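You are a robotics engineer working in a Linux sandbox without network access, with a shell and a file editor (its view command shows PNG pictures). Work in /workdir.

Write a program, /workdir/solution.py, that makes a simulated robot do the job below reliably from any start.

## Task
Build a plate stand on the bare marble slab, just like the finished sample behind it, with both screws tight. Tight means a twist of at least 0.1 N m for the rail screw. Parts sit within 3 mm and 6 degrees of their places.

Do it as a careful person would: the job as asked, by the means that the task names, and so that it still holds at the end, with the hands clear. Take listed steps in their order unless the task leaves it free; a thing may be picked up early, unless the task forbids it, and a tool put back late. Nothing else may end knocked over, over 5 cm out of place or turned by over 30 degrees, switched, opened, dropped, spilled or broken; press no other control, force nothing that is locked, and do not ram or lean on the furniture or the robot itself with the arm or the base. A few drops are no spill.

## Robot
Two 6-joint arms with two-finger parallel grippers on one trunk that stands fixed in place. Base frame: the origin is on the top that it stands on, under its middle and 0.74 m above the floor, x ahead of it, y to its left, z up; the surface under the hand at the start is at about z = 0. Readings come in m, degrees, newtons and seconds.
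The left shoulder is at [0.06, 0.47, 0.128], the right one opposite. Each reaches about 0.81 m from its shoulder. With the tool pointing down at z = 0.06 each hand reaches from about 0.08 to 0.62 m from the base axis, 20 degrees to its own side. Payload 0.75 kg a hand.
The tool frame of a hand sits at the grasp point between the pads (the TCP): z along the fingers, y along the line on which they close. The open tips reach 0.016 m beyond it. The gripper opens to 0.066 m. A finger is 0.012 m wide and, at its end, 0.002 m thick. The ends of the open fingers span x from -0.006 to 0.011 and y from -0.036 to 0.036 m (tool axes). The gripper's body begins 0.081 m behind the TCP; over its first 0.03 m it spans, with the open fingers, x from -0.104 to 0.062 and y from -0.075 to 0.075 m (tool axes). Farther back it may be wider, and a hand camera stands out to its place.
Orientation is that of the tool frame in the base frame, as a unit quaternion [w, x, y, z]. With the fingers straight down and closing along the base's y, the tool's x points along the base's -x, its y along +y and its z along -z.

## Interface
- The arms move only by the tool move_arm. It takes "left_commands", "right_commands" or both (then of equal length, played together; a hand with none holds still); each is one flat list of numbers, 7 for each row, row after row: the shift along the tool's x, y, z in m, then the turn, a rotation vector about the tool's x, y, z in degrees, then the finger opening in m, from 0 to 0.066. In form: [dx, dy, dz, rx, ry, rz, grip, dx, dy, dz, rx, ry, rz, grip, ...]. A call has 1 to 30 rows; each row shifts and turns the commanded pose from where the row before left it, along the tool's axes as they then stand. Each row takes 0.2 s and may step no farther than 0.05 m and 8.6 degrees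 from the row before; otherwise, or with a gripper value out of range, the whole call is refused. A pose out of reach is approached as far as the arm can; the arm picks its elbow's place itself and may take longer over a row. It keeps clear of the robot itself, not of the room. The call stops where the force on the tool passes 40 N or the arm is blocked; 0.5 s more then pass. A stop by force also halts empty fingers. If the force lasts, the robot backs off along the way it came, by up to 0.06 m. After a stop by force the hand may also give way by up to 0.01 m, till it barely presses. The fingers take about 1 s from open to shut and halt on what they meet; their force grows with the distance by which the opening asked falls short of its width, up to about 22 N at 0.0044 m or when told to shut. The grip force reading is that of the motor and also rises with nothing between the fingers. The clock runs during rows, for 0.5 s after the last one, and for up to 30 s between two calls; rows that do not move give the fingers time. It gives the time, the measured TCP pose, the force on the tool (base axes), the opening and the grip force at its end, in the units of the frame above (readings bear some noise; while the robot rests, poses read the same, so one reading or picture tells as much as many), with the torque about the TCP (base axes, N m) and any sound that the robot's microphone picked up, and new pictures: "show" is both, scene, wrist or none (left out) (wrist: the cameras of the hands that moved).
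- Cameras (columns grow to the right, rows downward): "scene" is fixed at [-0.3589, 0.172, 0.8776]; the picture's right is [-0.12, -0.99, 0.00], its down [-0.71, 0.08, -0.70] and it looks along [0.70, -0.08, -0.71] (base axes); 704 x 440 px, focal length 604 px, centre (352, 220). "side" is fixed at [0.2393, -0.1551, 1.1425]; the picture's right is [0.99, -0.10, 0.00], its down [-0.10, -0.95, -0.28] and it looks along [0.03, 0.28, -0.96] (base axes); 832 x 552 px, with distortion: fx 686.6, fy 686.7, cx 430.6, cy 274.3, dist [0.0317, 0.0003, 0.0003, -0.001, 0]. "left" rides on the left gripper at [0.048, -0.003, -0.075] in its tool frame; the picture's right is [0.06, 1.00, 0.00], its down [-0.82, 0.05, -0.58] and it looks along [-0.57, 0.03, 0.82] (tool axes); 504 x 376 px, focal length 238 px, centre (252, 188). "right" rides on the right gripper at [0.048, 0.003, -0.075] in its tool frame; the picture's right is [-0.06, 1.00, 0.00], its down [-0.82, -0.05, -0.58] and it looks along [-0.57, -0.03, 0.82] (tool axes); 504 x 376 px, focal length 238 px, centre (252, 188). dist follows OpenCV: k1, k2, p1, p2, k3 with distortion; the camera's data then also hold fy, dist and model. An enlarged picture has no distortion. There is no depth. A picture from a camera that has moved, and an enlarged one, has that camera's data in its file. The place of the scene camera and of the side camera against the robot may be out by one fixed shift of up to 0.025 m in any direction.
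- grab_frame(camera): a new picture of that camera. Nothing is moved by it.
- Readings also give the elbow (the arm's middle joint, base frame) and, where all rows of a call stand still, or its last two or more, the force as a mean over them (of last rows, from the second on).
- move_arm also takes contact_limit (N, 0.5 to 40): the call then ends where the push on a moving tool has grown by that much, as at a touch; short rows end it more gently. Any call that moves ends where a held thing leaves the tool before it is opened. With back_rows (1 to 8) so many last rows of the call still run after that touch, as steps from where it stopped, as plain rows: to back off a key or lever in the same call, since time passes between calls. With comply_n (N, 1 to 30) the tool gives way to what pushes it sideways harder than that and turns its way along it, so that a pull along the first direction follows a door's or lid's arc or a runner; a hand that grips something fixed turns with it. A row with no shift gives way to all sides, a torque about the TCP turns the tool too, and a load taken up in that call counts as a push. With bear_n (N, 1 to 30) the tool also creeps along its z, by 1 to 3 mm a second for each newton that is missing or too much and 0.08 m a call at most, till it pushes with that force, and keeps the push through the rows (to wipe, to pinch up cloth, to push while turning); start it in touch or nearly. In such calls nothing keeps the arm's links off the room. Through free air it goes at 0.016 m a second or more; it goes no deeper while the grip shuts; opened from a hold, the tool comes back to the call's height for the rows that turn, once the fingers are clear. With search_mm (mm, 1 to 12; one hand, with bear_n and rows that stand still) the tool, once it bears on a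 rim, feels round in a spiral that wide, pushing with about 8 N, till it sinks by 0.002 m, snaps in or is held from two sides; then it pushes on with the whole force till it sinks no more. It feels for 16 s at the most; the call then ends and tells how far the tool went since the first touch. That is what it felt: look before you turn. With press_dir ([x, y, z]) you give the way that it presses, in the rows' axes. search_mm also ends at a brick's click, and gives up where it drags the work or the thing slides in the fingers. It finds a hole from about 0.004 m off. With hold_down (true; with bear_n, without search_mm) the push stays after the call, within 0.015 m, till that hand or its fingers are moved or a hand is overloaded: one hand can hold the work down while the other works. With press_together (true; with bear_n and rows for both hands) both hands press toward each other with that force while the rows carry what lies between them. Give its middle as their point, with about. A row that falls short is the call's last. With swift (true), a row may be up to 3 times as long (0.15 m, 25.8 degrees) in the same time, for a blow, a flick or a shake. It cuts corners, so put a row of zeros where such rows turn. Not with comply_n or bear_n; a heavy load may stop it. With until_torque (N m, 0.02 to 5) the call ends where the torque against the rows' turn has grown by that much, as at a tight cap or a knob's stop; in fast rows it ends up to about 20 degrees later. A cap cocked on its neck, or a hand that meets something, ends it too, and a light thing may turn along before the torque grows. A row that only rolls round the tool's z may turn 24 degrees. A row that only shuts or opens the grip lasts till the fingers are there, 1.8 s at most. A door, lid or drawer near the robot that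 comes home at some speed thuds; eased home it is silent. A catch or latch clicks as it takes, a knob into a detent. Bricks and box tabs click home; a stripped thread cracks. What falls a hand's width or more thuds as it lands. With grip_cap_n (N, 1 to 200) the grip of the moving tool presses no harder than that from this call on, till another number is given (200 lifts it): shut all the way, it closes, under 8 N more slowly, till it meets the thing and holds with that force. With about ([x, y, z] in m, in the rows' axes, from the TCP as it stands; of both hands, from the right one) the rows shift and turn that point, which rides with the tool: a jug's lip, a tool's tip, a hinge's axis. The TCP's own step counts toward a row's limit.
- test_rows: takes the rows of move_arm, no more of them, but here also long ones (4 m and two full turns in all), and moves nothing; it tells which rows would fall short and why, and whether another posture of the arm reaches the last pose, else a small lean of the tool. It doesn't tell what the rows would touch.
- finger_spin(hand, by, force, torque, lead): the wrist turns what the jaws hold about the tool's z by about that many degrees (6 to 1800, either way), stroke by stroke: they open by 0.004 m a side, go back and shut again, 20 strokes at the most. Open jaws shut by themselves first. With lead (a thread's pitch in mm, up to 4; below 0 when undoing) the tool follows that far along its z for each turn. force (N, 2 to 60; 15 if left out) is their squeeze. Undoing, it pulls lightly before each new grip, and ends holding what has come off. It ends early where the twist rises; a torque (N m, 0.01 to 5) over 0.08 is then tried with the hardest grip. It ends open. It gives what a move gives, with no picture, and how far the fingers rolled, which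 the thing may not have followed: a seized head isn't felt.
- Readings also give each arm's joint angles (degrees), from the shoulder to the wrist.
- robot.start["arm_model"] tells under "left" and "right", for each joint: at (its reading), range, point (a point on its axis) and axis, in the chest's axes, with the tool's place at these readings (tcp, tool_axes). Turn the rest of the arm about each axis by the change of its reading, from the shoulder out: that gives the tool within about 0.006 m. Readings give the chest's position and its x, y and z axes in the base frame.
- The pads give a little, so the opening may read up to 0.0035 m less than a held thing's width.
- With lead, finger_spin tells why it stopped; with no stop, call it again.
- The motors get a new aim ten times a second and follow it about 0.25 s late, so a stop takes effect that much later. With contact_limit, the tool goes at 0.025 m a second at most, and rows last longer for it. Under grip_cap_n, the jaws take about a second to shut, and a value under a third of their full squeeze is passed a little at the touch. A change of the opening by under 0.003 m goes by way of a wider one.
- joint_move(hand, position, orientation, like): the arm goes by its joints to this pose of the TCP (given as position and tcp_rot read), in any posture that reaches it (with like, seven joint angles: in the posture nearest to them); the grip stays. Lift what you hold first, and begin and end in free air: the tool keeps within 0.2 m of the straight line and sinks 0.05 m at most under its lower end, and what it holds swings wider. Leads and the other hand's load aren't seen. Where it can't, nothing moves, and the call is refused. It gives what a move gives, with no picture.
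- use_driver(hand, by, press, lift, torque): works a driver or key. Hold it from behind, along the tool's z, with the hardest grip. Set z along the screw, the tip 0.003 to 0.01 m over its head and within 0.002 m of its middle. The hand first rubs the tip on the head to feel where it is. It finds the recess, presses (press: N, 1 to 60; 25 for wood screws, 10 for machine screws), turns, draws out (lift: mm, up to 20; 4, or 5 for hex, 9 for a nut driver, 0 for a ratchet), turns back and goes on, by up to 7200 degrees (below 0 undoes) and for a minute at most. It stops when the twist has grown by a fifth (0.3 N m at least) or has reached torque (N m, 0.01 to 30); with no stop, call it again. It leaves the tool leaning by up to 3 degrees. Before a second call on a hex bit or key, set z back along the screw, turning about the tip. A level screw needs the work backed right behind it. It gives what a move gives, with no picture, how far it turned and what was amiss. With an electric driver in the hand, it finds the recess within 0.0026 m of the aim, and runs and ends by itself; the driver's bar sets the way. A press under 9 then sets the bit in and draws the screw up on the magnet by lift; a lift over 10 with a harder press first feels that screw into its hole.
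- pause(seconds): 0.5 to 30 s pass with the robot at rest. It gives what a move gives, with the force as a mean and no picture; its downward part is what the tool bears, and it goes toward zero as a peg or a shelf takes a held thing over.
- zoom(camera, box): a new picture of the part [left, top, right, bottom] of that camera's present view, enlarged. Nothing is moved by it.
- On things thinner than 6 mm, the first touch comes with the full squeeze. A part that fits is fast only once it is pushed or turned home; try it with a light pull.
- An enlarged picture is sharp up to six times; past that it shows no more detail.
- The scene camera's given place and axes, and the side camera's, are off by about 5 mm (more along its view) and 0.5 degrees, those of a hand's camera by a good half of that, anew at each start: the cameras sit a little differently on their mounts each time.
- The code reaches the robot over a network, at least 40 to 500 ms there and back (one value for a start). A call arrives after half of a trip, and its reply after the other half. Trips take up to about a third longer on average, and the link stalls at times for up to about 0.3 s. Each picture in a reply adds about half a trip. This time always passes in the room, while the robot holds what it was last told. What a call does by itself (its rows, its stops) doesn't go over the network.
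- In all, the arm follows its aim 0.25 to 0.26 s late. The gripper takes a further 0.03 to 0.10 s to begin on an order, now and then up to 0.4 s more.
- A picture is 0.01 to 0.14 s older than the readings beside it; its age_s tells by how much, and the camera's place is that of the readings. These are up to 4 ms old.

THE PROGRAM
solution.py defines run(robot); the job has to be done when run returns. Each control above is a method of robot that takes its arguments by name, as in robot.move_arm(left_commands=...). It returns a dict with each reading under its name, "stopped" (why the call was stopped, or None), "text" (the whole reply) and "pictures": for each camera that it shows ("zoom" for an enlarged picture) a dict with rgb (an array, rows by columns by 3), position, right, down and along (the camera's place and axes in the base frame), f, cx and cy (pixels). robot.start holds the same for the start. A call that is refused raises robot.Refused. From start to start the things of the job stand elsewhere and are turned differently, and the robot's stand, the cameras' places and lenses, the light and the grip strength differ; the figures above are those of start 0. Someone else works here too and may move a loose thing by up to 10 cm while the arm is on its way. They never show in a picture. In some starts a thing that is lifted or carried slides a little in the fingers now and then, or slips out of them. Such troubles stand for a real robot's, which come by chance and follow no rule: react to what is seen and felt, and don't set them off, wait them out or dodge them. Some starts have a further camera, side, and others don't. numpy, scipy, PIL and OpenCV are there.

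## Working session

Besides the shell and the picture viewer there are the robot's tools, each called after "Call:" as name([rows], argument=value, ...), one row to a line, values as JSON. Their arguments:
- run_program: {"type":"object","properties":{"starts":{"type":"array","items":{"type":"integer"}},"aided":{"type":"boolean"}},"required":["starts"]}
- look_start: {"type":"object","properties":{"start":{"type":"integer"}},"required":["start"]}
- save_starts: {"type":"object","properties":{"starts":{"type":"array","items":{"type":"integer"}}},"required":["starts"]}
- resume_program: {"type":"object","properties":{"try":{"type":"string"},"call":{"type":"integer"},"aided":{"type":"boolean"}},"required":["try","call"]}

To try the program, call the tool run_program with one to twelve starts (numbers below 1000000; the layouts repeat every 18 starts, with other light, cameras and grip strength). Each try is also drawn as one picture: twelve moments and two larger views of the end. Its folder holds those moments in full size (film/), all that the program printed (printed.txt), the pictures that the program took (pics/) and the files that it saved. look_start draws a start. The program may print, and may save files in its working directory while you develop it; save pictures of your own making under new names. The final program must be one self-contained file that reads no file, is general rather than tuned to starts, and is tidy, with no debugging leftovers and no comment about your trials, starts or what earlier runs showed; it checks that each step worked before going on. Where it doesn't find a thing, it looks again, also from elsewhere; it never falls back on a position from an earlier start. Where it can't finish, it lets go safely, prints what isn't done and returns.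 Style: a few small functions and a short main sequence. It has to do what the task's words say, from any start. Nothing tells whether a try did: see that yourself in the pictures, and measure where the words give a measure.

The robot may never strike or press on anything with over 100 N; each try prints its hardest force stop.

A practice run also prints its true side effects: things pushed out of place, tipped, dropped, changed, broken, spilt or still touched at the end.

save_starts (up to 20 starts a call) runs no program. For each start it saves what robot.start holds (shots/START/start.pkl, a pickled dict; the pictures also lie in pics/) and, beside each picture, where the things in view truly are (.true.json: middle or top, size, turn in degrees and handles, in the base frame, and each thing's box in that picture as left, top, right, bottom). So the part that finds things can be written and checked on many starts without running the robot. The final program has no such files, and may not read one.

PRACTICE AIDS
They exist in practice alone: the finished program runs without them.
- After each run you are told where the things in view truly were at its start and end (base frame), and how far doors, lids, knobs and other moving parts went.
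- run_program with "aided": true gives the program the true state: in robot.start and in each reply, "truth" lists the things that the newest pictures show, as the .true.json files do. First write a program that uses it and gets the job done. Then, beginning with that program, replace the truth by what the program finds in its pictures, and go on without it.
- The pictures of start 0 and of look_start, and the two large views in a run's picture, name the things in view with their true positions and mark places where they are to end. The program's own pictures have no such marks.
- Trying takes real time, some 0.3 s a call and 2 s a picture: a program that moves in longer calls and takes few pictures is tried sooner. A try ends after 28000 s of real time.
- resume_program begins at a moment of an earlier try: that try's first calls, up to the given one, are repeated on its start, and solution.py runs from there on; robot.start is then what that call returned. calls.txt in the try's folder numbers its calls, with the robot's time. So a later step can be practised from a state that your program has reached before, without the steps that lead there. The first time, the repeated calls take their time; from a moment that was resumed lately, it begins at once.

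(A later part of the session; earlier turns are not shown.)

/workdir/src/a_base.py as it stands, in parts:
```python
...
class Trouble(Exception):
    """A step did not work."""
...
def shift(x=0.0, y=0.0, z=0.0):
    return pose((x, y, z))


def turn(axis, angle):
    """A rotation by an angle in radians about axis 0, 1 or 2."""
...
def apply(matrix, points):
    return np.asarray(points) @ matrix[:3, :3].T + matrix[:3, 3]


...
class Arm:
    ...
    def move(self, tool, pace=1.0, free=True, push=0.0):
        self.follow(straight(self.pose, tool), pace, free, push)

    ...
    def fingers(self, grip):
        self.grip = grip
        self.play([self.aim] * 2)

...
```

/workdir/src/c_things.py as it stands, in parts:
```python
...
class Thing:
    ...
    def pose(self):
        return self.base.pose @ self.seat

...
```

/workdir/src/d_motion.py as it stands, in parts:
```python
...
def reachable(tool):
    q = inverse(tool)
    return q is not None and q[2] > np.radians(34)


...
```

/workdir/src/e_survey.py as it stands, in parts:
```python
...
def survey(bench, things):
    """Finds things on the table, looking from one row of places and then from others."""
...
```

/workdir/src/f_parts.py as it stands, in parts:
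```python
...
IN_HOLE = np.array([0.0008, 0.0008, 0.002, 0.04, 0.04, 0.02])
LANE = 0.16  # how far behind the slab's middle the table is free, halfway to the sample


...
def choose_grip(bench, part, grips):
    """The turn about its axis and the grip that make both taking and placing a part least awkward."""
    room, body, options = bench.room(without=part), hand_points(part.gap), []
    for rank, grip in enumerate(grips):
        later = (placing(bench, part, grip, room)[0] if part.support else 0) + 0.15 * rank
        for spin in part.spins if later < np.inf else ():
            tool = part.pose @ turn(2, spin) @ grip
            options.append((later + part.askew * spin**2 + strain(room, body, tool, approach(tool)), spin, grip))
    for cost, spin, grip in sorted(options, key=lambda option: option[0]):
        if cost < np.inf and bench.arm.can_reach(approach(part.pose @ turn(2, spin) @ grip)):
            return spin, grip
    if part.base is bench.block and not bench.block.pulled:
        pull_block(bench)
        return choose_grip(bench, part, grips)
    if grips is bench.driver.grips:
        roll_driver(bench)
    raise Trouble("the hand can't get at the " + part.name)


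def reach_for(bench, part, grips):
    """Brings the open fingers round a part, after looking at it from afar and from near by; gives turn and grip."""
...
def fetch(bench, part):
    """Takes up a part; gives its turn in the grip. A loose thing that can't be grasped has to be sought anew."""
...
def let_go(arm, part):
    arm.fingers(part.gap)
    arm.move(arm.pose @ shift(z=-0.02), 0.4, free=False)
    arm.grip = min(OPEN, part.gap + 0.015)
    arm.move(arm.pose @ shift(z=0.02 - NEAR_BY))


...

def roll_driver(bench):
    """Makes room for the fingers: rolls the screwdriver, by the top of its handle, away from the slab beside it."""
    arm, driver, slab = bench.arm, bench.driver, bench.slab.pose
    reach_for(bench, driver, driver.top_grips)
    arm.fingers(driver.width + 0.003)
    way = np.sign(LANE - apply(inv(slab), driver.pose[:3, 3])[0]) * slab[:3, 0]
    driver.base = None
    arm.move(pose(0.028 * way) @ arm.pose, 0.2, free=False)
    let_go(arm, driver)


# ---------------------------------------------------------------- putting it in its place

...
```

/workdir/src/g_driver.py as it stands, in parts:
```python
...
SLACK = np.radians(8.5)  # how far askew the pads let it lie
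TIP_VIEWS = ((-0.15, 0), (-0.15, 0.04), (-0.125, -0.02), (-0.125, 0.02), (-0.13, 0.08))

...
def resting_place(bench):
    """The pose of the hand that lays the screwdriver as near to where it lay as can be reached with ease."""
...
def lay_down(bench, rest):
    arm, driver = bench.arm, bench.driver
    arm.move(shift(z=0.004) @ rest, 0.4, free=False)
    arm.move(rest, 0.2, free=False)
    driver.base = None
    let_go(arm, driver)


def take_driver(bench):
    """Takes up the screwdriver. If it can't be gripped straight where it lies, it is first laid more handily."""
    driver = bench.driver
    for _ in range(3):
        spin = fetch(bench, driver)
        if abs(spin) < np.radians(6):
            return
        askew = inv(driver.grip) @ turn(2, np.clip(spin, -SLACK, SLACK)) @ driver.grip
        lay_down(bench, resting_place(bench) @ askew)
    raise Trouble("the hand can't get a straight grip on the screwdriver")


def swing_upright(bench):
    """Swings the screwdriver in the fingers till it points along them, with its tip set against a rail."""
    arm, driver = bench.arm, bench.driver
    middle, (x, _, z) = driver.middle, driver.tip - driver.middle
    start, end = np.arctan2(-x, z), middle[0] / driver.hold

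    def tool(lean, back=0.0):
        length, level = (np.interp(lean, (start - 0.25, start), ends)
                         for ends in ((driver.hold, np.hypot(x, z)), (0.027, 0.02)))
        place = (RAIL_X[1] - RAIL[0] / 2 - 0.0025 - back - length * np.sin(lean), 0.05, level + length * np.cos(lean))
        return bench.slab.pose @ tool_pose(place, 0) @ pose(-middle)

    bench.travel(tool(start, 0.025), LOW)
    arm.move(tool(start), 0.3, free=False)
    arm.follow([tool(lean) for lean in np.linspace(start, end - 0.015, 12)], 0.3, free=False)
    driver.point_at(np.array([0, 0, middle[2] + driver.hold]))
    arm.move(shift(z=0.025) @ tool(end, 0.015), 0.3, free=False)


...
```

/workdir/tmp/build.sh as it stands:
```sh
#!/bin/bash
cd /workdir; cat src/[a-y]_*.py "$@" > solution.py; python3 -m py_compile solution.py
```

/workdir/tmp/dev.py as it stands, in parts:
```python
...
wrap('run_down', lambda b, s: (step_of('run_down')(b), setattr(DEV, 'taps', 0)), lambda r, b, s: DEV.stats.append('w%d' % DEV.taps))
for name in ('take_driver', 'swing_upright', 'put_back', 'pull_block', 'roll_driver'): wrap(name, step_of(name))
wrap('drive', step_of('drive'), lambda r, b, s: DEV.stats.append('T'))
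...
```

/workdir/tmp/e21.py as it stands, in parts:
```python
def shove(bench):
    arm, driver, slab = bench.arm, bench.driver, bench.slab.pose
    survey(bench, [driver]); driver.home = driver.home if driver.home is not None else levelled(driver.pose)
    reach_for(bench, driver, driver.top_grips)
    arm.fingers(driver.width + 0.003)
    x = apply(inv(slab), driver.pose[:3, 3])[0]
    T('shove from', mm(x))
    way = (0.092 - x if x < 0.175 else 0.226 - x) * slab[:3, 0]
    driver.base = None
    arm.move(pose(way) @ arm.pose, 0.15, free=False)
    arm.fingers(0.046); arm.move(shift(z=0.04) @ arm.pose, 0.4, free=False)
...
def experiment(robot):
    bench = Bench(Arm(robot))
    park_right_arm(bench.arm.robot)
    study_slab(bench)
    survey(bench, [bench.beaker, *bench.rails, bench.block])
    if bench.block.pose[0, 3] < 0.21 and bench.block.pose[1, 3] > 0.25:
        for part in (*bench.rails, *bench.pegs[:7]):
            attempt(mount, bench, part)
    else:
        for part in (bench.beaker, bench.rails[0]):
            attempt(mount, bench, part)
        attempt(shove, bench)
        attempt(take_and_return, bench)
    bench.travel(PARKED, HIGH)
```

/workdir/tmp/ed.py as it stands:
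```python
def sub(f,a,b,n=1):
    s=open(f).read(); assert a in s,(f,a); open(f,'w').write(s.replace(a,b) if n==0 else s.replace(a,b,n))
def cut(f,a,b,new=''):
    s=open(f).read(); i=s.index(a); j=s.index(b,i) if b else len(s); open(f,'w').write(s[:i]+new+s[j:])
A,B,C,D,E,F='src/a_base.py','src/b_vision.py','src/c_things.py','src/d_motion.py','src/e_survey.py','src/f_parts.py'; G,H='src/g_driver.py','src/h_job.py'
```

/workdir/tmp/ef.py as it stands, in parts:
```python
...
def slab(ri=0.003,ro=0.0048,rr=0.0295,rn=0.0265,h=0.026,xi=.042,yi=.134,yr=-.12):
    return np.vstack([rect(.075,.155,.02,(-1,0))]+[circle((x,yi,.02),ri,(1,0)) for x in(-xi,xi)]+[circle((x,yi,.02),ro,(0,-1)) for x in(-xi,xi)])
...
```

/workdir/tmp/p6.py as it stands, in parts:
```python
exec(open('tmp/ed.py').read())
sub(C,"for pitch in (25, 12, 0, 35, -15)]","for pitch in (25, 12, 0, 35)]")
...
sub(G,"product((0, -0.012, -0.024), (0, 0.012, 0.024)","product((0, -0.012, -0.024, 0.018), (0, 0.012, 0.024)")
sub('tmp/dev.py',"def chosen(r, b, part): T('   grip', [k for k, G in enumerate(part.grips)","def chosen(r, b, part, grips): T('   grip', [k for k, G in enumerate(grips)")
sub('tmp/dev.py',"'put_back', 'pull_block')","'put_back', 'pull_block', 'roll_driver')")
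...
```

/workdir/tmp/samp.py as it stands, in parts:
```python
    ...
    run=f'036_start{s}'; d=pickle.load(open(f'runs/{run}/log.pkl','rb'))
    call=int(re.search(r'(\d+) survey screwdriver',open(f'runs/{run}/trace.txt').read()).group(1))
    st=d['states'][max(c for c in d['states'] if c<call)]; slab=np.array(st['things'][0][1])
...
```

```bash
cd /workdir && cat > tmp/p7.py <<'EOF'
exec(open('tmp/ed.py').read())
sub(F,"""    if grips is bench.driver.grips:
        roll_driver(bench)
""","")
sub(F,"LANE = 0.16  # how far behind the slab's middle the table is free, halfway to the sample\n","")
cut(F,"def roll_driver(bench):","# ---------------------------------------------------------------- putting it")
sub(G,"TIP_VIEWS = ","LANE = 0.16  # the middle of the free table between the slab and the sample, from the slab's middle\nTIP_VIEWS = ")
cut(G,"def take_driver(bench):","def swing_upright",'''def roll_free(bench):
    """Makes room for the fingers: if the handle lies close to a slab, it is rolled away from that by its top."""
    arm, driver = bench.arm, bench.driver
    for _ in range(3):
        if not driver.base:
            survey(bench, [driver])
        aside = apply(inv(bench.slab.pose) @ driver.pose, (0, 0.02, 0))[0] - LANE
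        if abs(aside) < 0.05:
            return
        reach_for(bench, driver, driver.top_grips)
        arm.fingers(driver.width + 0.003)
        driver.base = None
        arm.move(pose(-0.035 * np.sign(aside) * bench.slab.pose[:3, 0]) @ arm.pose, 0.2, free=False)
        let_go(arm, driver)


def take_driver(bench):
    """Takes up the screwdriver. If it can't be gripped straight where it lies, it is first laid more handily."""
    driver = bench.driver
    for _ in range(3):
        roll_free(bench)
        spin = fetch(bench, driver)
        if abs(spin) < np.radians(6):
            return
        askew = inv(driver.grip) @ turn(2, np.clip(spin, -SLACK, SLACK)) @ driver.grip
        lay_down(bench, resting_place(bench) @ askew)
    raise Trouble("the hand can't get a straight grip on the screwdriver")


''')
sub('tmp/dev.py',"'roll_driver')","'roll_free')")
sub('tmp/e21.py',"way = (0.092 - x if x < 0.175 else 0.226 - x) * slab[:3, 0]","way = (0.083 - x if x < 0.175 else 0.222 - x) * slab[:3, 0]\n    while not reachable(shift(z=0.04) @ pose(way) @ arm.pose) and norm(way) > 0.005 and x > 0.175: way = way * 0.9")
sub('tmp/e21.py',"if bench.block.pose[0, 3] < 0.21 and bench.block.pose[1, 3] > 0.25:","if 0:")
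EOF
python3 tmp/p7.py; tmp/build.sh tmp/dev.py tmp/e21.py; python3 -c "import solution"
```

```text
(no output)
```

Call:
run_program(starts=[202,55,66,70,74,13,81,85,6,7,8,15], aided=true)

```text
start 202: the program ran to its end; ended at 258 s after 158 calls; force stops 0; side effects: none; picture: runs/062_start202/film.png
truly, at the start (base frame, m): beech rail middle [0.39, 0.305, 0.01], turned -90.0 degrees; short peg middle [0.283, 0.45, 0.039], turned 91.0 degrees; short peg middle [0.283, 0.414, 0.039], turned 91.0 degrees; short peg middle [0.284, 0.378, 0.039], turned 91.0 degrees; short peg middle [0.285, 0.342, 0.039], turned 91.0 degrees; short peg middle [0.286, 0.306, 0.039], turned 91.0 degrees; beech rail middle [0.515, 0.365, 0.01], turned 116.0 degrees; long peg middle [0.331, 0.452, 0.059], turned 91.0 degrees; long peg middle [0.331, 0.416, 0.059], turned 91.0 degrees; long peg middle [0.332, 0.38, 0.059], turned 91.0 degrees; long peg middle [0.333, 0.344, 0.059], turned 91.0 degrees; long peg middle [0.334, 0.308, 0.059], turned 91.0 degrees; cutlery beaker middle [0.491, 0.203, 0.043], turned 139.0 degrees; rail screw middle [0.287, 0.266, 0.022], turned 91.0 degrees; rail screw middle [0.335, 0.268, 0.022], turned 91.0 degrees; filter bowl middle [0.36, -0.428, 0.08], turned -90.0 degrees
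truly, at the end (base frame, m): beech rail middle [0.39, 0.305, 0.01], turned -90.0 degrees; short peg middle [0.283, 0.45, 0.039], turned 91.0 degrees; short peg middle [0.283, 0.414, 0.039], turned 91.0 degrees; short peg middle [0.284, 0.378, 0.039], turned 91.0 degrees; short peg middle [0.285, 0.342, 0.039], turned 91.0 degrees; short peg middle [0.286, 0.306, 0.039], turned 91.0 degrees; beech rail middle [0.399, 0.029, 0.028], turned 86.0 degrees; long peg middle [0.331, 0.452, 0.059], turned 91.0 degrees; long peg middle [0.331, 0.416, 0.059], turned 91.0 degrees; long peg middle [0.332, 0.38, 0.059], turned 91.0 degrees; long peg middle [0.333, 0.344, 0.059], turned 91.0 degrees; long peg middle [0.334, 0.308, 0.059], turned 91.0 degrees; cutlery beaker middle [0.351, -0.121, 0.061], turned 108.0 degrees; rail screw middle [0.287, 0.266, 0.022], turned 91.0 degrees; rail screw middle [0.335, 0.268, 0.022], turned 91.0 degrees; filter bowl middle [0.36, -0.428, 0.08], turned -90.0 degrees
b1 r1 | 158 calls 302 s

start 55: the program ran to its end; ended at 277 s after 181 calls; force stops 0; side effects: none; picture: runs/062_start55/film.png
truly, at the start (base frame, m): beech rail middle [0.41, 0.288, 0.01], turned -79.0 degrees; short peg middle [0.29, 0.451, 0.039], turned 79.0 degrees; short peg middle [0.283, 0.416, 0.039], turned 79.0 degrees; short peg middle [0.276, 0.381, 0.039], turned 79.0 degrees; short peg middle [0.269, 0.346, 0.039], turned 79.0 degrees; short peg middle [0.262, 0.31, 0.039], turned 79.0 degrees; beech rail middle [0.561, 0.346, 0.01], turned -100.0 degrees; long peg middle [0.337, 0.442, 0.059], turned 79.0 degrees; long peg middle [0.33, 0.407, 0.059], turned 79.0 degrees; long peg middle [0.323, 0.371, 0.059],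 turned 79.0 degrees; long peg middle [0.316, 0.336, 0.059], turned 79.0 degrees; long peg middle [0.309, 0.301, 0.059], turned 79.0 degrees; cutlery beaker middle [0.512, 0.102, 0.043], turned -29.0 degrees; rail screw middle [0.254, 0.271, 0.022], turned 79.0 degrees; rail screw middle [0.301, 0.262, 0.022], turned 79.0 degrees; filter bowl middle [0.36, -0.428, 0.08], turned -90.0 degrees
truly, at the end (base frame, m): beech rail middle [0.41, 0.288, 0.01], turned -79.0 degrees; short peg middle [0.29, 0.451, 0.039], turned 79.0 degrees; short peg middle [0.283, 0.416, 0.039], turned 79.0 degrees; short peg middle [0.276, 0.381, 0.039], turned 79.0 degrees; short peg middle [0.269, 0.346, 0.039], turned 79.0 degrees; short peg middle [0.262, 0.31, 0.039], turned 79.0 degrees; beech rail middle [0.404, 0.029, 0.028], turned 84.0 degrees; long peg middle [0.337, 0.442, 0.059], turned 79.0 degrees; long peg middle [0.33, 0.407, 0.059], turned 79.0 degrees; long peg middle [0.323, 0.371, 0.059], turned 79.0 degrees; long peg middle [0.316, 0.336, 0.059], turned 79.0 degrees; long peg middle [0.309, 0.301, 0.059], turned 79.0 degrees; cutlery beaker middle [0.351, -0.122, 0.061], turned -44.0 degrees; rail screw middle [0.254, 0.271, 0.022], turned 79.0 degrees; rail screw middle [0.301, 0.262, 0.022], turned 79.0 degrees; filter bowl middle [0.36, -0.428, 0.08], turned -90.0 degrees
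b4 r1 | 181 calls 346 s

start 66: the program ran to its end; ended at 337 s after 187 calls; force stops 0; side effects: none; picture: runs/062_start66/film.png
truly, at the start (base frame, m): beech rail middle [0.483, 0.345, 0.01], turned 42.0 degrees; short peg middle [0.251, 0.384, 0.039], turned 101.0 degrees; short peg middle [0.258, 0.349, 0.039], turned 101.0 degrees; short peg middle [0.265, 0.313, 0.039], turned 101.0 degrees; short peg middle [0.272, 0.278, 0.039], turned 101.0 degrees; short peg middle [0.278, 0.243, 0.039], turned 101.0 degrees; beech rail middle [0.129, 0.123, 0.01], turned 79.0 degrees; long peg middle [0.298, 0.393, 0.059], turned 101.0 degrees; long peg middle [0.305, 0.358, 0.059], turned 101.0 degrees; long peg middle [0.312, 0.322, 0.059], turned 101.0 degrees; long peg middle [0.319, 0.287, 0.059], turned 101.0 degrees; long peg middle [0.325, 0.252, 0.059], turned 101.0 degrees; cutlery beaker middle [0.531, 0.118, 0.043], turned 162.0 degrees; rail screw middle [0.286, 0.203, 0.022], turned 101.0 degrees; rail screw middle [0.333, 0.212, 0.022], turned 101.0 degrees; filter bowl middle [0.36, -0.428, 0.08], turned -90.0 degrees
truly, at the end (base frame, m): beech rail middle [0.406, 0.03, 0.028], turned -97.0 degrees; short peg middle [0.251, 0.384, 0.039], turned 101.0 degrees; short peg middle [0.258, 0.349, 0.039], turned 101.0 degrees; short peg middle [0.265, 0.313, 0.039], turned 101.0 degrees; short peg middle [0.272, 0.278, 0.039], turned 101.0 degrees; short peg middle [0.278, 0.243, 0.039], turned 101.0 degrees; beech rail middle [0.129, 0.123, 0.01], turned 79.0 degrees; long peg middle [0.298, 0.393, 0.059], turned 101.0 degrees; long peg middle [0.305, 0.358, 0.059], turned 101.0 degrees; long peg middle [0.312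, 0.322, 0.059], turned 101.0 degrees; long peg middle [0.319, 0.287, 0.059], turned 101.0 degrees; long peg middle [0.325, 0.252, 0.059], turned 101.0 degrees; cutlery beaker middle [0.35, -0.121, 0.061], turned 131.0 degrees; rail screw middle [0.286, 0.203, 0.022], turned 101.0 degrees; rail screw middle [0.333, 0.212, 0.022], turned 101.0 degrees; filter bowl middle [0.36, -0.428, 0.08], turned -90.0 degrees
b1 r7 | 187 calls 400 s

start 70: the program ran to its end; ended at 267 s after 156 calls; force stops 0; side effects: none; picture: runs/062_start70/film.png
truly, at the start (base frame, m): beech rail middle [0.434, 0.301, 0.01], turned -83.0 degrees; short peg middle [0.289, 0.382, 0.039], turned 87.0 degrees; short peg middle [0.287, 0.346, 0.039], turned 87.0 degrees; short peg middle [0.285, 0.31, 0.039], turned 87.0 degrees; short peg middle [0.283, 0.274, 0.039], turned 87.0 degrees; short peg middle [0.281, 0.238, 0.039], turned 87.0 degrees; beech rail middle [0.498, 0.327, 0.01], turned -95.0 degrees; long peg middle [0.337, 0.38, 0.059], turned 87.0 degrees; long peg middle [0.335, 0.344, 0.059], turned 87.0 degrees; long peg middle [0.333, 0.308, 0.059], turned 87.0 degrees; long peg middle [0.331, 0.272, 0.059], turned 87.0 degrees; long peg middle [0.329, 0.236, 0.059], turned 87.0 degrees; cutlery beaker middle [0.161, 0.162, 0.043], turned -171.0 degrees; rail screw middle [0.279, 0.199, 0.022], turned 87.0 degrees; rail screw middle [0.327, 0.196, 0.022], turned 87.0 degrees; filter bowl middle [0.36, -0.428, 0.08], turned -90.0 degrees
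truly, at the end (base frame, m): beech rail middle [0.401, 0.03, 0.028], turned -95.0 degrees; short peg middle [0.289, 0.382, 0.039], turned 87.0 degrees; short peg middle [0.287, 0.346, 0.039], turned 87.0 degrees; short peg middle [0.285, 0.31, 0.039], turned 87.0 degrees; short peg middle [0.283, 0.274, 0.039], turned 87.0 degrees; short peg middle [0.281, 0.238, 0.039], turned 87.0 degrees; beech rail middle [0.498, 0.327, 0.01], turned -95.0 degrees; long peg middle [0.337, 0.38, 0.059], turned 87.0 degrees; long peg middle [0.335, 0.344, 0.059], turned 87.0 degrees; long peg middle [0.333, 0.308, 0.059], turned 87.0 degrees; long peg middle [0.331, 0.272, 0.059], turned 87.0 degrees; long peg middle [0.329, 0.236, 0.059], turned 87.0 degrees; cutlery beaker middle [0.35, -0.122, 0.061], turned -172.0 degrees; rail screw middle [0.279, 0.199, 0.022], turned 87.0 degrees; rail screw middle [0.327, 0.196, 0.022], turned 87.0 degrees; filter bowl middle [0.36, -0.428, 0.08], turned -90.0 degrees
b1 r1 | 156 calls 310 s

start 74: the program ran to its end; ended at 256 s after 151 calls; force stops 0; side effects: none; picture: runs/062_start74/film.png
truly, at the start (base frame, m): beech rail middle [0.082, 0.241, 0.01], turned -112.0 degrees; short peg middle [0.299, 0.454, 0.039], turned 87.0 degrees; short peg middle [0.298, 0.418, 0.039], turned 87.0 degrees; short peg middle [0.296, 0.382, 0.039], turned 87.0 degrees; short peg middle [0.294, 0.346, 0.039], turned 87.0 degrees; short peg middle [0.292, 0.31, 0.039], turned 87.0 degrees; beech rail middle [0.464, 0.287, 0.01], turned -106.0 degrees; long peg middle [0.347, 0.451, 0.059], turned 87.0 degrees; long peg middle [0.345, 0.416, 0.059], turned 87.0 degrees; long peg middle [0.344, 0.38, 0.059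], turned 87.0 degrees; long peg middle [0.342, 0.344, 0.059], turned 87.0 degrees; long peg middle [0.34, 0.308, 0.059], turned 87.0 degrees; cutlery beaker middle [0.491, 0.096, 0.043], turned 83.0 degrees; rail screw middle [0.29, 0.27, 0.022], turned 87.0 degrees; rail screw middle [0.338, 0.268, 0.022], turned 87.0 degrees; filter bowl middle [0.36, -0.428, 0.08], turned -90.0 degrees
truly, at the end (base frame, m): beech rail middle [0.082, 0.241, 0.01], turned -112.0 degrees; short peg middle [0.299, 0.454, 0.039], turned 87.0 degrees; short peg middle [0.298, 0.418, 0.039], turned 87.0 degrees; short peg middle [0.296, 0.382, 0.039], turned 87.0 degrees; short peg middle [0.294, 0.346, 0.039], turned 87.0 degrees; short peg middle [0.292, 0.31, 0.039], turned 87.0 degrees; beech rail middle [0.401, 0.03, 0.028], turned -95.0 degrees; long peg middle [0.347, 0.451, 0.059], turned 87.0 degrees; long peg middle [0.345, 0.416, 0.059], turned 87.0 degrees; long peg middle [0.344, 0.38, 0.059], turned 87.0 degrees; long peg middle [0.342, 0.344, 0.059], turned 87.0 degrees; long peg middle [0.34, 0.308, 0.059], turned 87.0 degrees; cutlery beaker middle [0.35, -0.122, 0.061], turned 69.0 degrees; rail screw middle [0.29, 0.27, 0.022], turned 87.0 degrees; rail screw middle [0.338, 0.268, 0.022], turned 87.0 degrees; filter bowl middle [0.36, -0.428, 0.08], turned -90.0 degrees
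b1 r1 | 151 calls 299 s

start 13: the program ran to its end; ended at 270 s after 162 calls; force stops 0; side effects: none; picture: runs/062_start13/film.png
truly, at the start (base frame, m): beech rail middle [0.241, 0.297, 0.01], turned 104.0 degrees; short peg middle [0.061, 0.277, 0.039], turned 100.0 degrees; short peg middle [0.067, 0.241, 0.039], turned 100.0 degrees; short peg middle [0.073, 0.206, 0.039], turned 100.0 degrees; short peg middle [0.079, 0.17, 0.039], turned 100.0 degrees; short peg middle [0.085, 0.135, 0.039], turned 100.0 degrees; beech rail middle [0.369, 0.375, 0.01], turned 62.0 degrees; long peg middle [0.108, 0.285, 0.059], turned 100.0 degrees; long peg middle [0.114, 0.249, 0.059], turned 100.0 degrees; long peg middle [0.12, 0.214, 0.059], turned 100.0 degrees; long peg middle [0.126, 0.178, 0.059], turned 100.0 degrees; long peg middle [0.132, 0.143, 0.059], turned 100.0 degrees; cutlery beaker middle [0.419, 0.185, 0.043], turned 97.0 degrees; rail screw middle [0.092, 0.095, 0.022], turned 100.0 degrees; rail screw middle [0.139, 0.103, 0.022], turned 100.0 degrees; filter bowl middle [0.26, -0.428, 0.08], turned -90.0 degrees
truly, at the end (base frame, m): beech rail middle [0.302, 0.03, 0.028], turned 85.0 degrees; short peg middle [0.061, 0.277, 0.039], turned 100.0 degrees; short peg middle [0.067, 0.241, 0.039], turned 100.0 degrees; short peg middle [0.073, 0.206, 0.039], turned 100.0 degrees; short peg middle [0.079, 0.17, 0.039], turned 100.0 degrees; short peg middle [0.085, 0.135, 0.039], turned 100.0 degrees; beech rail middle [0.369, 0.375, 0.01], turned 62.0 degrees; long peg middle [0.108, 0.285, 0.059], turned 100.0 degrees; long peg middle [0.114, 0.249, 0.059], turned 100.0 degrees; long peg middle [0.12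, 0.214, 0.059], turned 100.0 degrees; long peg middle [0.126, 0.178, 0.059], turned 100.0 degrees; long peg middle [0.132, 0.143, 0.059], turned 100.0 degrees; cutlery beaker middle [0.25, -0.122, 0.061], turned 70.0 degrees; rail screw middle [0.092, 0.095, 0.022], turned 100.0 degrees; rail screw middle [0.139, 0.103, 0.022], turned 100.0 degrees; filter bowl middle [0.26, -0.428, 0.08], turned -90.0 degrees
b1 r1 | 162 calls 325 s

start 81: the program ran to its end; ended at 382 s after 194 calls; force stops 0; side effects: none; picture: runs/062_start81/film.png
truly, at the start (base frame, m): beech rail middle [0.312, 0.397, 0.01], turned -97.0 degrees; short peg middle [0.075, 0.361, 0.039], turned 91.0 degrees; short peg middle [0.075, 0.325, 0.039], turned 91.0 degrees; short peg middle [0.075, 0.289, 0.039], turned 91.0 degrees; short peg middle [0.076, 0.253, 0.039], turned 91.0 degrees; short peg middle [0.076, 0.217, 0.039], turned 91.0 degrees; beech rail middle [0.402, 0.431, 0.01], turned -92.0 degrees; long peg middle [0.123, 0.361, 0.059], turned 91.0 degrees; long peg middle [0.123, 0.325, 0.059], turned 91.0 degrees; long peg middle [0.123, 0.289, 0.059], turned 91.0 degrees; long peg middle [0.124, 0.253, 0.059], turned 91.0 degrees; long peg middle [0.124, 0.217, 0.059], turned 91.0 degrees; cutlery beaker middle [0.389, 0.232, 0.043], turned -122.0 degrees; rail screw middle [0.077, 0.177, 0.022], turned 91.0 degrees; rail screw middle [0.125, 0.177, 0.022], turned 91.0 degrees; filter bowl middle [0.26, -0.482, 0.08], turned -87.0 degrees
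truly, at the end (base frame, m): beech rail middle [0.312, 0.397, 0.01], turned -97.0 degrees; short peg middle [0.075, 0.361, 0.039], turned 91.0 degrees; short peg middle [0.075, 0.325, 0.039], turned 91.0 degrees; short peg middle [0.075, 0.289, 0.039], turned 91.0 degrees; short peg middle [0.076, 0.253, 0.039], turned 91.0 degrees; short peg middle [0.076, 0.217, 0.039], turned 91.0 degrees; beech rail middle [0.302, 0.08, 0.028], turned -95.0 degrees; long peg middle [0.123, 0.361, 0.059], turned 91.0 degrees; long peg middle [0.123, 0.325, 0.059], turned 91.0 degrees; long peg middle [0.123, 0.289, 0.059], turned 91.0 degrees; long peg middle [0.124, 0.253, 0.059], turned 91.0 degrees; long peg middle [0.124, 0.217, 0.059], turned 91.0 degrees; cutlery beaker middle [0.25, -0.071, 0.061], turned -166.0 degrees; rail screw middle [0.077, 0.177, 0.022], turned 91.0 degrees; rail screw middle [0.125, 0.177, 0.022], turned 91.0 degrees; filter bowl middle [0.26, -0.482, 0.08], turned -87.0 degrees
b1 r1 | 194 calls 452 s

start 85: the program ran to its end; ended at 353 s after 210 calls; force stops 0; side effects: none; picture: runs/062_start85/film.png
truly, at the start (base frame, m): beech rail middle [0.241, 0.297, 0.01], turned 104.0 degrees; short peg middle [0.061, 0.277, 0.039], turned 100.0 degrees; short peg middle [0.067, 0.241, 0.039], turned 100.0 degrees; short peg middle [0.073, 0.206, 0.039], turned 100.0 degrees; short peg middle [0.079, 0.17, 0.039], turned 100.0 degrees; short peg middle [0.085, 0.135, 0.039], turned 100.0 degrees; beech rail middle [0.369, 0.375, 0.01], turned 62.0 degrees; long peg middle [0.108, 0.285, 0.059], turned 100.0 degrees; long peg middle [0.114, 0.249, 0.059], turned 100.0 degrees; long peg middle [0.12, 0.214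, 0.059], turned 100.0 degrees; long peg middle [0.126, 0.178, 0.059], turned 100.0 degrees; long peg middle [0.132, 0.143, 0.059], turned 100.0 degrees; cutlery beaker middle [0.419, 0.185, 0.043], turned 97.0 degrees; rail screw middle [0.092, 0.095, 0.022], turned 100.0 degrees; rail screw middle [0.139, 0.103, 0.022], turned 100.0 degrees; filter bowl middle [0.26, -0.428, 0.08], turned -90.0 degrees
truly, at the end (base frame, m): beech rail middle [0.303, 0.029, 0.028], turned 84.0 degrees; short peg middle [0.061, 0.277, 0.039], turned 100.0 degrees; short peg middle [0.067, 0.241, 0.039], turned 100.0 degrees; short peg middle [0.073, 0.206, 0.039], turned 100.0 degrees; short peg middle [0.079, 0.17, 0.039], turned 100.0 degrees; short peg middle [0.085, 0.135, 0.039], turned 100.0 degrees; beech rail middle [0.369, 0.375, 0.01], turned 62.0 degrees; long peg middle [0.108, 0.285, 0.059], turned 100.0 degrees; long peg middle [0.114, 0.249, 0.059], turned 100.0 degrees; long peg middle [0.12, 0.214, 0.059], turned 100.0 degrees; long peg middle [0.126, 0.178, 0.059], turned 100.0 degrees; long peg middle [0.132, 0.143, 0.059], turned 100.0 degrees; cutlery beaker middle [0.25, -0.12, 0.061], turned 69.0 degrees; rail screw middle [0.092, 0.095, 0.022], turned 100.0 degrees; rail screw middle [0.139, 0.103, 0.022], turned 100.0 degrees; filter bowl middle [0.26, -0.428, 0.08], turned -90.0 degrees
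b1 r4 | 210 calls 417 s

start 6: the program ran to its end; ended at 386 s after 200 calls; force stops 0; side effects: none; picture: runs/062_start6/film.png
truly, at the start (base frame, m): beech rail middle [0.236, 0.393, 0.01], turned 64.0 degrees; short peg middle [0.415, 0.39, 0.039], turned 65.0 degrees; short peg middle [0.399, 0.358, 0.039], turned 65.0 degrees; short peg middle [0.384, 0.325, 0.039], turned 65.0 degrees; short peg middle [0.369, 0.293, 0.039], turned 65.0 degrees; short peg middle [0.354, 0.26, 0.039], turned 65.0 degrees; beech rail middle [0.539, 0.296, 0.01], turned -85.0 degrees; long peg middle [0.458, 0.37, 0.059], turned 65.0 degrees; long peg middle [0.443, 0.337, 0.059], turned 65.0 degrees; long peg middle [0.428, 0.305, 0.059], turned 65.0 degrees; long peg middle [0.412, 0.272, 0.059], turned 65.0 degrees; long peg middle [0.397, 0.24, 0.059], turned 65.0 degrees; cutlery beaker middle [0.483, 0.119, 0.043], turned -61.0 degrees; rail screw middle [0.337, 0.224, 0.022], turned 65.0 degrees; rail screw middle [0.38, 0.203, 0.022], turned 65.0 degrees; filter bowl middle [0.36, -0.428, 0.08], turned -90.0 degrees
truly, at the end (base frame, m): beech rail middle [0.4, 0.029, 0.028], turned -94.0 degrees; short peg middle [0.415, 0.39, 0.039], turned 65.0 degrees; short peg middle [0.399, 0.358, 0.039], turned 65.0 degrees; short peg middle [0.384, 0.325, 0.039], turned 65.0 degrees; short peg middle [0.369, 0.293, 0.039], turned 65.0 degrees; short peg middle [0.354, 0.26, 0.039], turned 65.0 degrees; beech rail middle [0.539, 0.296, 0.01], turned -85.0 degrees; long peg middle [0.458, 0.37, 0.059], turned 65.0 degrees; long peg middle [0.443, 0.337, 0.059], turned 65.0 degrees; long peg middle [0.428, 0.305, 0.059], turned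 65.0 degrees; long peg middle [0.412, 0.272, 0.059], turned 65.0 degrees; long peg middle [0.397, 0.24, 0.059], turned 65.0 degrees; cutlery beaker middle [0.35, -0.121, 0.061], turned -75.0 degrees; rail screw middle [0.337, 0.224, 0.022], turned 65.0 degrees; rail screw middle [0.38, 0.203, 0.022], turned 65.0 degrees; filter bowl middle [0.36, -0.428, 0.08], turned -90.0 degrees
b1 r4 | 200 calls 451 s

start 7: the program ran to its end; ended at 269 s after 160 calls; force stops 0; side effects: none; picture: runs/062_start7/film.png
truly, at the start (base frame, m): beech rail middle [0.524, 0.302, 0.01], turned 107.0 degrees; short peg middle [0.266, 0.426, 0.039], turned 88.0 degrees; short peg middle [0.265, 0.39, 0.039], turned 88.0 degrees; short peg middle [0.263, 0.354, 0.039], turned 88.0 degrees; short peg middle [0.262, 0.318, 0.039], turned 88.0 degrees; short peg middle [0.26, 0.282, 0.039], turned 88.0 degrees; beech rail middle [0.404, 0.311, 0.01], turned -83.0 degrees; long peg middle [0.314, 0.424, 0.059], turned 88.0 degrees; long peg middle [0.313, 0.388, 0.059], turned 88.0 degrees; long peg middle [0.311, 0.353, 0.059], turned 88.0 degrees; long peg middle [0.31, 0.317, 0.059], turned 88.0 degrees; long peg middle [0.308, 0.281, 0.059], turned 88.0 degrees; cutlery beaker middle [0.545, 0.123, 0.043], turned 69.0 degrees; rail screw middle [0.259, 0.243, 0.022], turned 88.0 degrees; rail screw middle [0.307, 0.241, 0.022], turned 88.0 degrees; bare marble slab middle [0.35, 0.0, 0.016], turned -90.0 degrees
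truly, at the end (base frame, m): beech rail middle [0.405, 0.029, 0.028], turned 83.0 degrees; short peg middle [0.266, 0.426, 0.039], turned 88.0 degrees; short peg middle [0.265, 0.39, 0.039], turned 88.0 degrees; short peg middle [0.263, 0.354, 0.039], turned 88.0 degrees; short peg middle [0.262, 0.318, 0.039], turned 88.0 degrees; short peg middle [0.26, 0.282, 0.039], turned 88.0 degrees; beech rail middle [0.404, 0.311, 0.01], turned -83.0 degrees; long peg middle [0.314, 0.424, 0.059], turned 88.0 degrees; long peg middle [0.313, 0.388, 0.059], turned 88.0 degrees; long peg middle [0.311, 0.353, 0.059], turned 88.0 degrees; long peg middle [0.31, 0.317, 0.059], turned 88.0 degrees; long peg middle [0.308, 0.281, 0.059], turned 88.0 degrees; cutlery beaker middle [0.351, -0.121, 0.061], turned 39.0 degrees; rail screw middle [0.259, 0.243, 0.022], turned 88.0 degrees; rail screw middle [0.307, 0.241, 0.022], turned 88.0 degrees; peg block middle [0.286, 0.335, 0.011], turned -92.0 degrees
b1 r2 | 160 calls 339 s

start 8: the program ran to its end; ended at 352 s after 194 calls; force stops 0; side effects: none; picture: runs/062_start8/film.png
truly, at the start (base frame, m): beech rail middle [0.374, 0.387, 0.01], turned 94.0 degrees; short peg middle [0.268, 0.4, 0.039], turned 57.0 degrees; short peg middle [0.249, 0.369, 0.039], turned 57.0 degrees; short peg middle [0.229, 0.339, 0.039], turned 57.0 degrees; short peg middle [0.21, 0.309, 0.039], turned 57.0 degrees; short peg middle [0.19, 0.279, 0.039], turned 57.0 degrees; beech rail middle [0.543, 0.38, 0.01], turned -71.0 degrees; long peg middle [0.309, 0.373, 0.059], turned 57.0 degrees; long peg middle [0.289, 0.343, 0.059], turned 57.0 degrees; long peg middle [0.27, 0.313, 0.059], turned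 57.0 degrees; long peg middle [0.25, 0.283, 0.059], turned 57.0 degrees; long peg middle [0.23, 0.253, 0.059], turned 57.0 degrees; cutlery beaker middle [0.43, 0.216, 0.043], turned 29.0 degrees; rail screw middle [0.168, 0.245, 0.022], turned 57.0 degrees; rail screw middle [0.209, 0.219, 0.022], turned 57.0 degrees; filter bowl middle [0.36, -0.428, 0.08], turned -90.0 degrees
truly, at the end (base frame, m): beech rail middle [0.374, 0.387, 0.01], turned 94.0 degrees; short peg middle [0.268, 0.4, 0.039], turned 57.0 degrees; short peg middle [0.249, 0.369, 0.039], turned 57.0 degrees; short peg middle [0.229, 0.339, 0.039], turned 57.0 degrees; short peg middle [0.21, 0.309, 0.039], turned 57.0 degrees; short peg middle [0.19, 0.279, 0.039], turned 57.0 degrees; beech rail middle [0.4, 0.03, 0.028], turned -94.0 degrees; long peg middle [0.309, 0.373, 0.059], turned 57.0 degrees; long peg middle [0.289, 0.343, 0.059], turned 57.0 degrees; long peg middle [0.27, 0.313, 0.059], turned 57.0 degrees; long peg middle [0.25, 0.283, 0.059], turned 57.0 degrees; long peg middle [0.23, 0.253, 0.059], turned 57.0 degrees; cutlery beaker middle [0.35, -0.122, 0.061], turned -2.0 degrees; rail screw middle [0.168, 0.245, 0.022], turned 57.0 degrees; rail screw middle [0.209, 0.219, 0.022], turned 57.0 degrees; filter bowl middle [0.36, -0.428, 0.08], turned -90.0 degrees
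b1 r2 | 194 calls 426 s

start 15: the program ran to its end; ended at 356 s after 207 calls; force stops 0; side effects: none; picture: runs/062_start15/film.png
truly, at the start (base frame, m): beech rail middle [0.144, 0.225, 0.01], turned 58.0 degrees; short peg middle [0.306, 0.435, 0.039], turned 88.0 degrees; short peg middle [0.305, 0.399, 0.039], turned 88.0 degrees; short peg middle [0.304, 0.363, 0.039], turned 88.0 degrees; short peg middle [0.303, 0.327, 0.039], turned 88.0 degrees; short peg middle [0.302, 0.291, 0.039], turned 88.0 degrees; beech rail middle [0.536, 0.348, 0.01], turned 68.0 degrees; long peg middle [0.354, 0.433, 0.059], turned 88.0 degrees; long peg middle [0.353, 0.397, 0.059], turned 88.0 degrees; long peg middle [0.352, 0.361, 0.059], turned 88.0 degrees; long peg middle [0.351, 0.325, 0.059], turned 88.0 degrees; long peg middle [0.35, 0.289, 0.059], turned 88.0 degrees; cutlery beaker middle [0.509, 0.159, 0.043], turned 107.0 degrees; rail screw middle [0.301, 0.251, 0.022], turned 88.0 degrees; rail screw middle [0.349, 0.249, 0.022], turned 88.0 degrees; filter bowl middle [0.36, -0.428, 0.08], turned -90.0 degrees
truly, at the end (base frame, m): beech rail middle [0.144, 0.225, 0.01], turned 58.0 degrees; short peg middle [0.306, 0.435, 0.039], turned 88.0 degrees; short peg middle [0.305, 0.399, 0.039], turned 88.0 degrees; short peg middle [0.304, 0.363, 0.039], turned 88.0 degrees; short peg middle [0.303, 0.327, 0.039], turned 88.0 degrees; short peg middle [0.302, 0.291, 0.039], turned 88.0 degrees; beech rail middle [0.402, 0.03, 0.028], turned -95.0 degrees; long peg middle [0.354, 0.433, 0.059], turned 88.0 degrees; long peg middle [0.353, 0.397, 0.059], turned 88.0 degrees; long peg middle [0.352, 0.361, 0.059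], turned 88.0 degrees; long peg middle [0.351, 0.325, 0.059], turned 88.0 degrees; long peg middle [0.35, 0.289, 0.059], turned 88.0 degrees; cutlery beaker middle [0.35, -0.121, 0.061], turned 77.0 degrees; rail screw middle [0.301, 0.251, 0.022], turned 88.0 degrees; rail screw middle [0.349, 0.249, 0.022], turned 88.0 degrees; filter bowl middle [0.36, -0.428, 0.08], turned -90.0 degrees
b3 r1 | 207 calls 436 s
```

```bash
cd /workdir && for d in runs/062_start*; do echo $d $(grep -h "survey screwdriver\|shove from\| off \|grip \[" $d/trace.txt | awk '/survey screw/{f=1} f' | sed 's/^[0-9]* *//; s/survey screwdriver/S/; s/ q \[.*//' | tr '\n' ' ' | tr -s ' '); done
```

```text
runs/062_start13 S [373.8 -64.6 23.4] grip [0] spin 0 shove from 125.0 S [357.9 -75.3 44.7] grip [0] spin 0 S [372.1 -67.3 32.2] grip [1] spin 0 S [377. -65. 17.8] off [-2. -1.4 0. 0. 0. -5.6]
runs/062_start15 S [497.6 -55.3 -1.1] grip [1] spin 0 shove from 149.5 S [457.9 -66.7 44.2] grip [0] spin 0 S [467.7 -61.5 38.7] grip [0] spin 0 S [498.2 -54.4 13.7] grip [1] spin 0 S [489.7 -55.5 5.9] off [-1.8 0.1 0. 0. 0. 7. ]
runs/062_start202 S [454.3 -55.2 -5.9] grip [0] spin 0 shove from 119.2 S [432.4 -57.6 14. ] grip [2] spin 0 S [460. -57.3 -7.9] grip [1] spin 0 S [459.4 -44.4 -11.1] off [-0.5 11.5 0. 0. 0. -5.2]
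runs/062_start55 S [538.5 9.7 -7.7] grip [0] spin 10 shove from 195.5 S [541.7 10. -12.2] grip [0] spin 20 S [521. 2.6 0.1] grip [1] spin 0 S [521.4 7.4 -0.7] off [-10.4 -4.2 0. 0. 0. 7. ]
runs/062_start6 S [500.7 -34.1 -2.6] grip [1] spin 0 shove from 150.9 S [459.3 -43.5 44.8] grip [0] spin 0 S [487.6 -35.1 18.8] grip [1] spin 0 S [498.8 -35.1 1.8] off [ 2. -0.9 0. 0. 0. 4.4]
runs/062_start66 S [532. -31.7 -16. ] grip [1] spin 20 shove from 189.5 S [535. -33.2 -19.2] grip [0] spin 25 S [511.1 -35. -2.8] grip [0] spin 0 S [510.3 -30.3 -6. ] off [-12.5 -3.9 0. 0. 0. 10. ]
runs/062_start7 S [488.1 -88.4 -1.4] grip [1] spin 5 shove from 136.4 S [456.1 -94.5 31.4] grip [0] spin 0 S [477.1 -89.3 15.9] grip [0] spin 0 S [483.6 -77.6 2.2] off [-1.7 10.8 0. 0. 0. 3.5]
runs/062_start70 S [464.2 78.9 20.4] grip [2] spin 0 shove from 124.2 S [447.9 70. 40.2] grip [2] spin 0 S [465.6 78. 25.3] grip [1] spin 0 S [466.6 80.6 13.5] off [-3.1 1.1 0. 0. 0. -6.9]
runs/062_start74 S [496.1 -26.5 14.3] grip [0] spin 0 shove from 136.9 S [468.8 -39.9 45.5] grip [0] spin 0 S [491.3 -32.6 25.5] grip [1] spin 0 S [496. -26.4 14.1] off [-0.2 0.1 0. 0. 0. -0.2]
runs/062_start8 S [502.2 -11.5 -12.7] grip [1] spin 0 shove from 169.6 S [446.7 -21.2 54.8] grip [0] spin 0 S [450.4 -20.9 53.2] grip [0] spin 0 S [465.4 -11.8 43.5] grip [1] spin -5 S [495.4 -9.1 -0.2] off [ 3.7 2. 0. 0. 0. 12.5]
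runs/062_start81 S [404.7 134.4 13.2] grip [2] spin 0 shove from 143.5 S [375.1 121. 55.3] grip [2] spin 0 S [388.7 127.4 43.8] grip [1] spin -10 S [405. 130.5 13.1] grip [1] spin 0 S [404.4 136.4 13.6] off [0.6 2. 0. 0. 0. 0.4]
runs/062_start85 S [373.9 -65. 23.9] grip [0] spin 0 shove from 125.0 S [357.6 -75.4 43.8] grip [0] spin 0 S [364.4 -71.2 40. ] grip [0] spin 0 S [384.9 -63.2 18.2] grip [1] spin 0 S [376.7 -63.6 18.3] off [-1.7 0.4 0. 0. 0. -5.6]
```

```bash
cd /workdir && tmp/build.sh && cp solution.py old/solution_1400.py && rm -rf old/src_1400 && cp -r src old/src_1400 && awk 'length>120{print FILENAME": "FNR}' solution.py; python3 - <<'EOF'
import re,ast
s=open('/workdir/solution.py').read()
names=set(re.findall(r'^(?:def|class) (\w+)',s,re.M))|set(re.findall(r'^    def (\w+)',s,re.M))|set(re.findall(r'\b[A-Z_]{3,}\b',s))
print([n for n in names if len(re.findall(r'\b'+n+r'\b',s))<2])
import solution
print(len(s.split('\n')))
EOF
```

```text
['INTER_LINEAR', 'run', 'BORDER_CONSTANT', 'WARP_INVERSE_MAP']
1535
```

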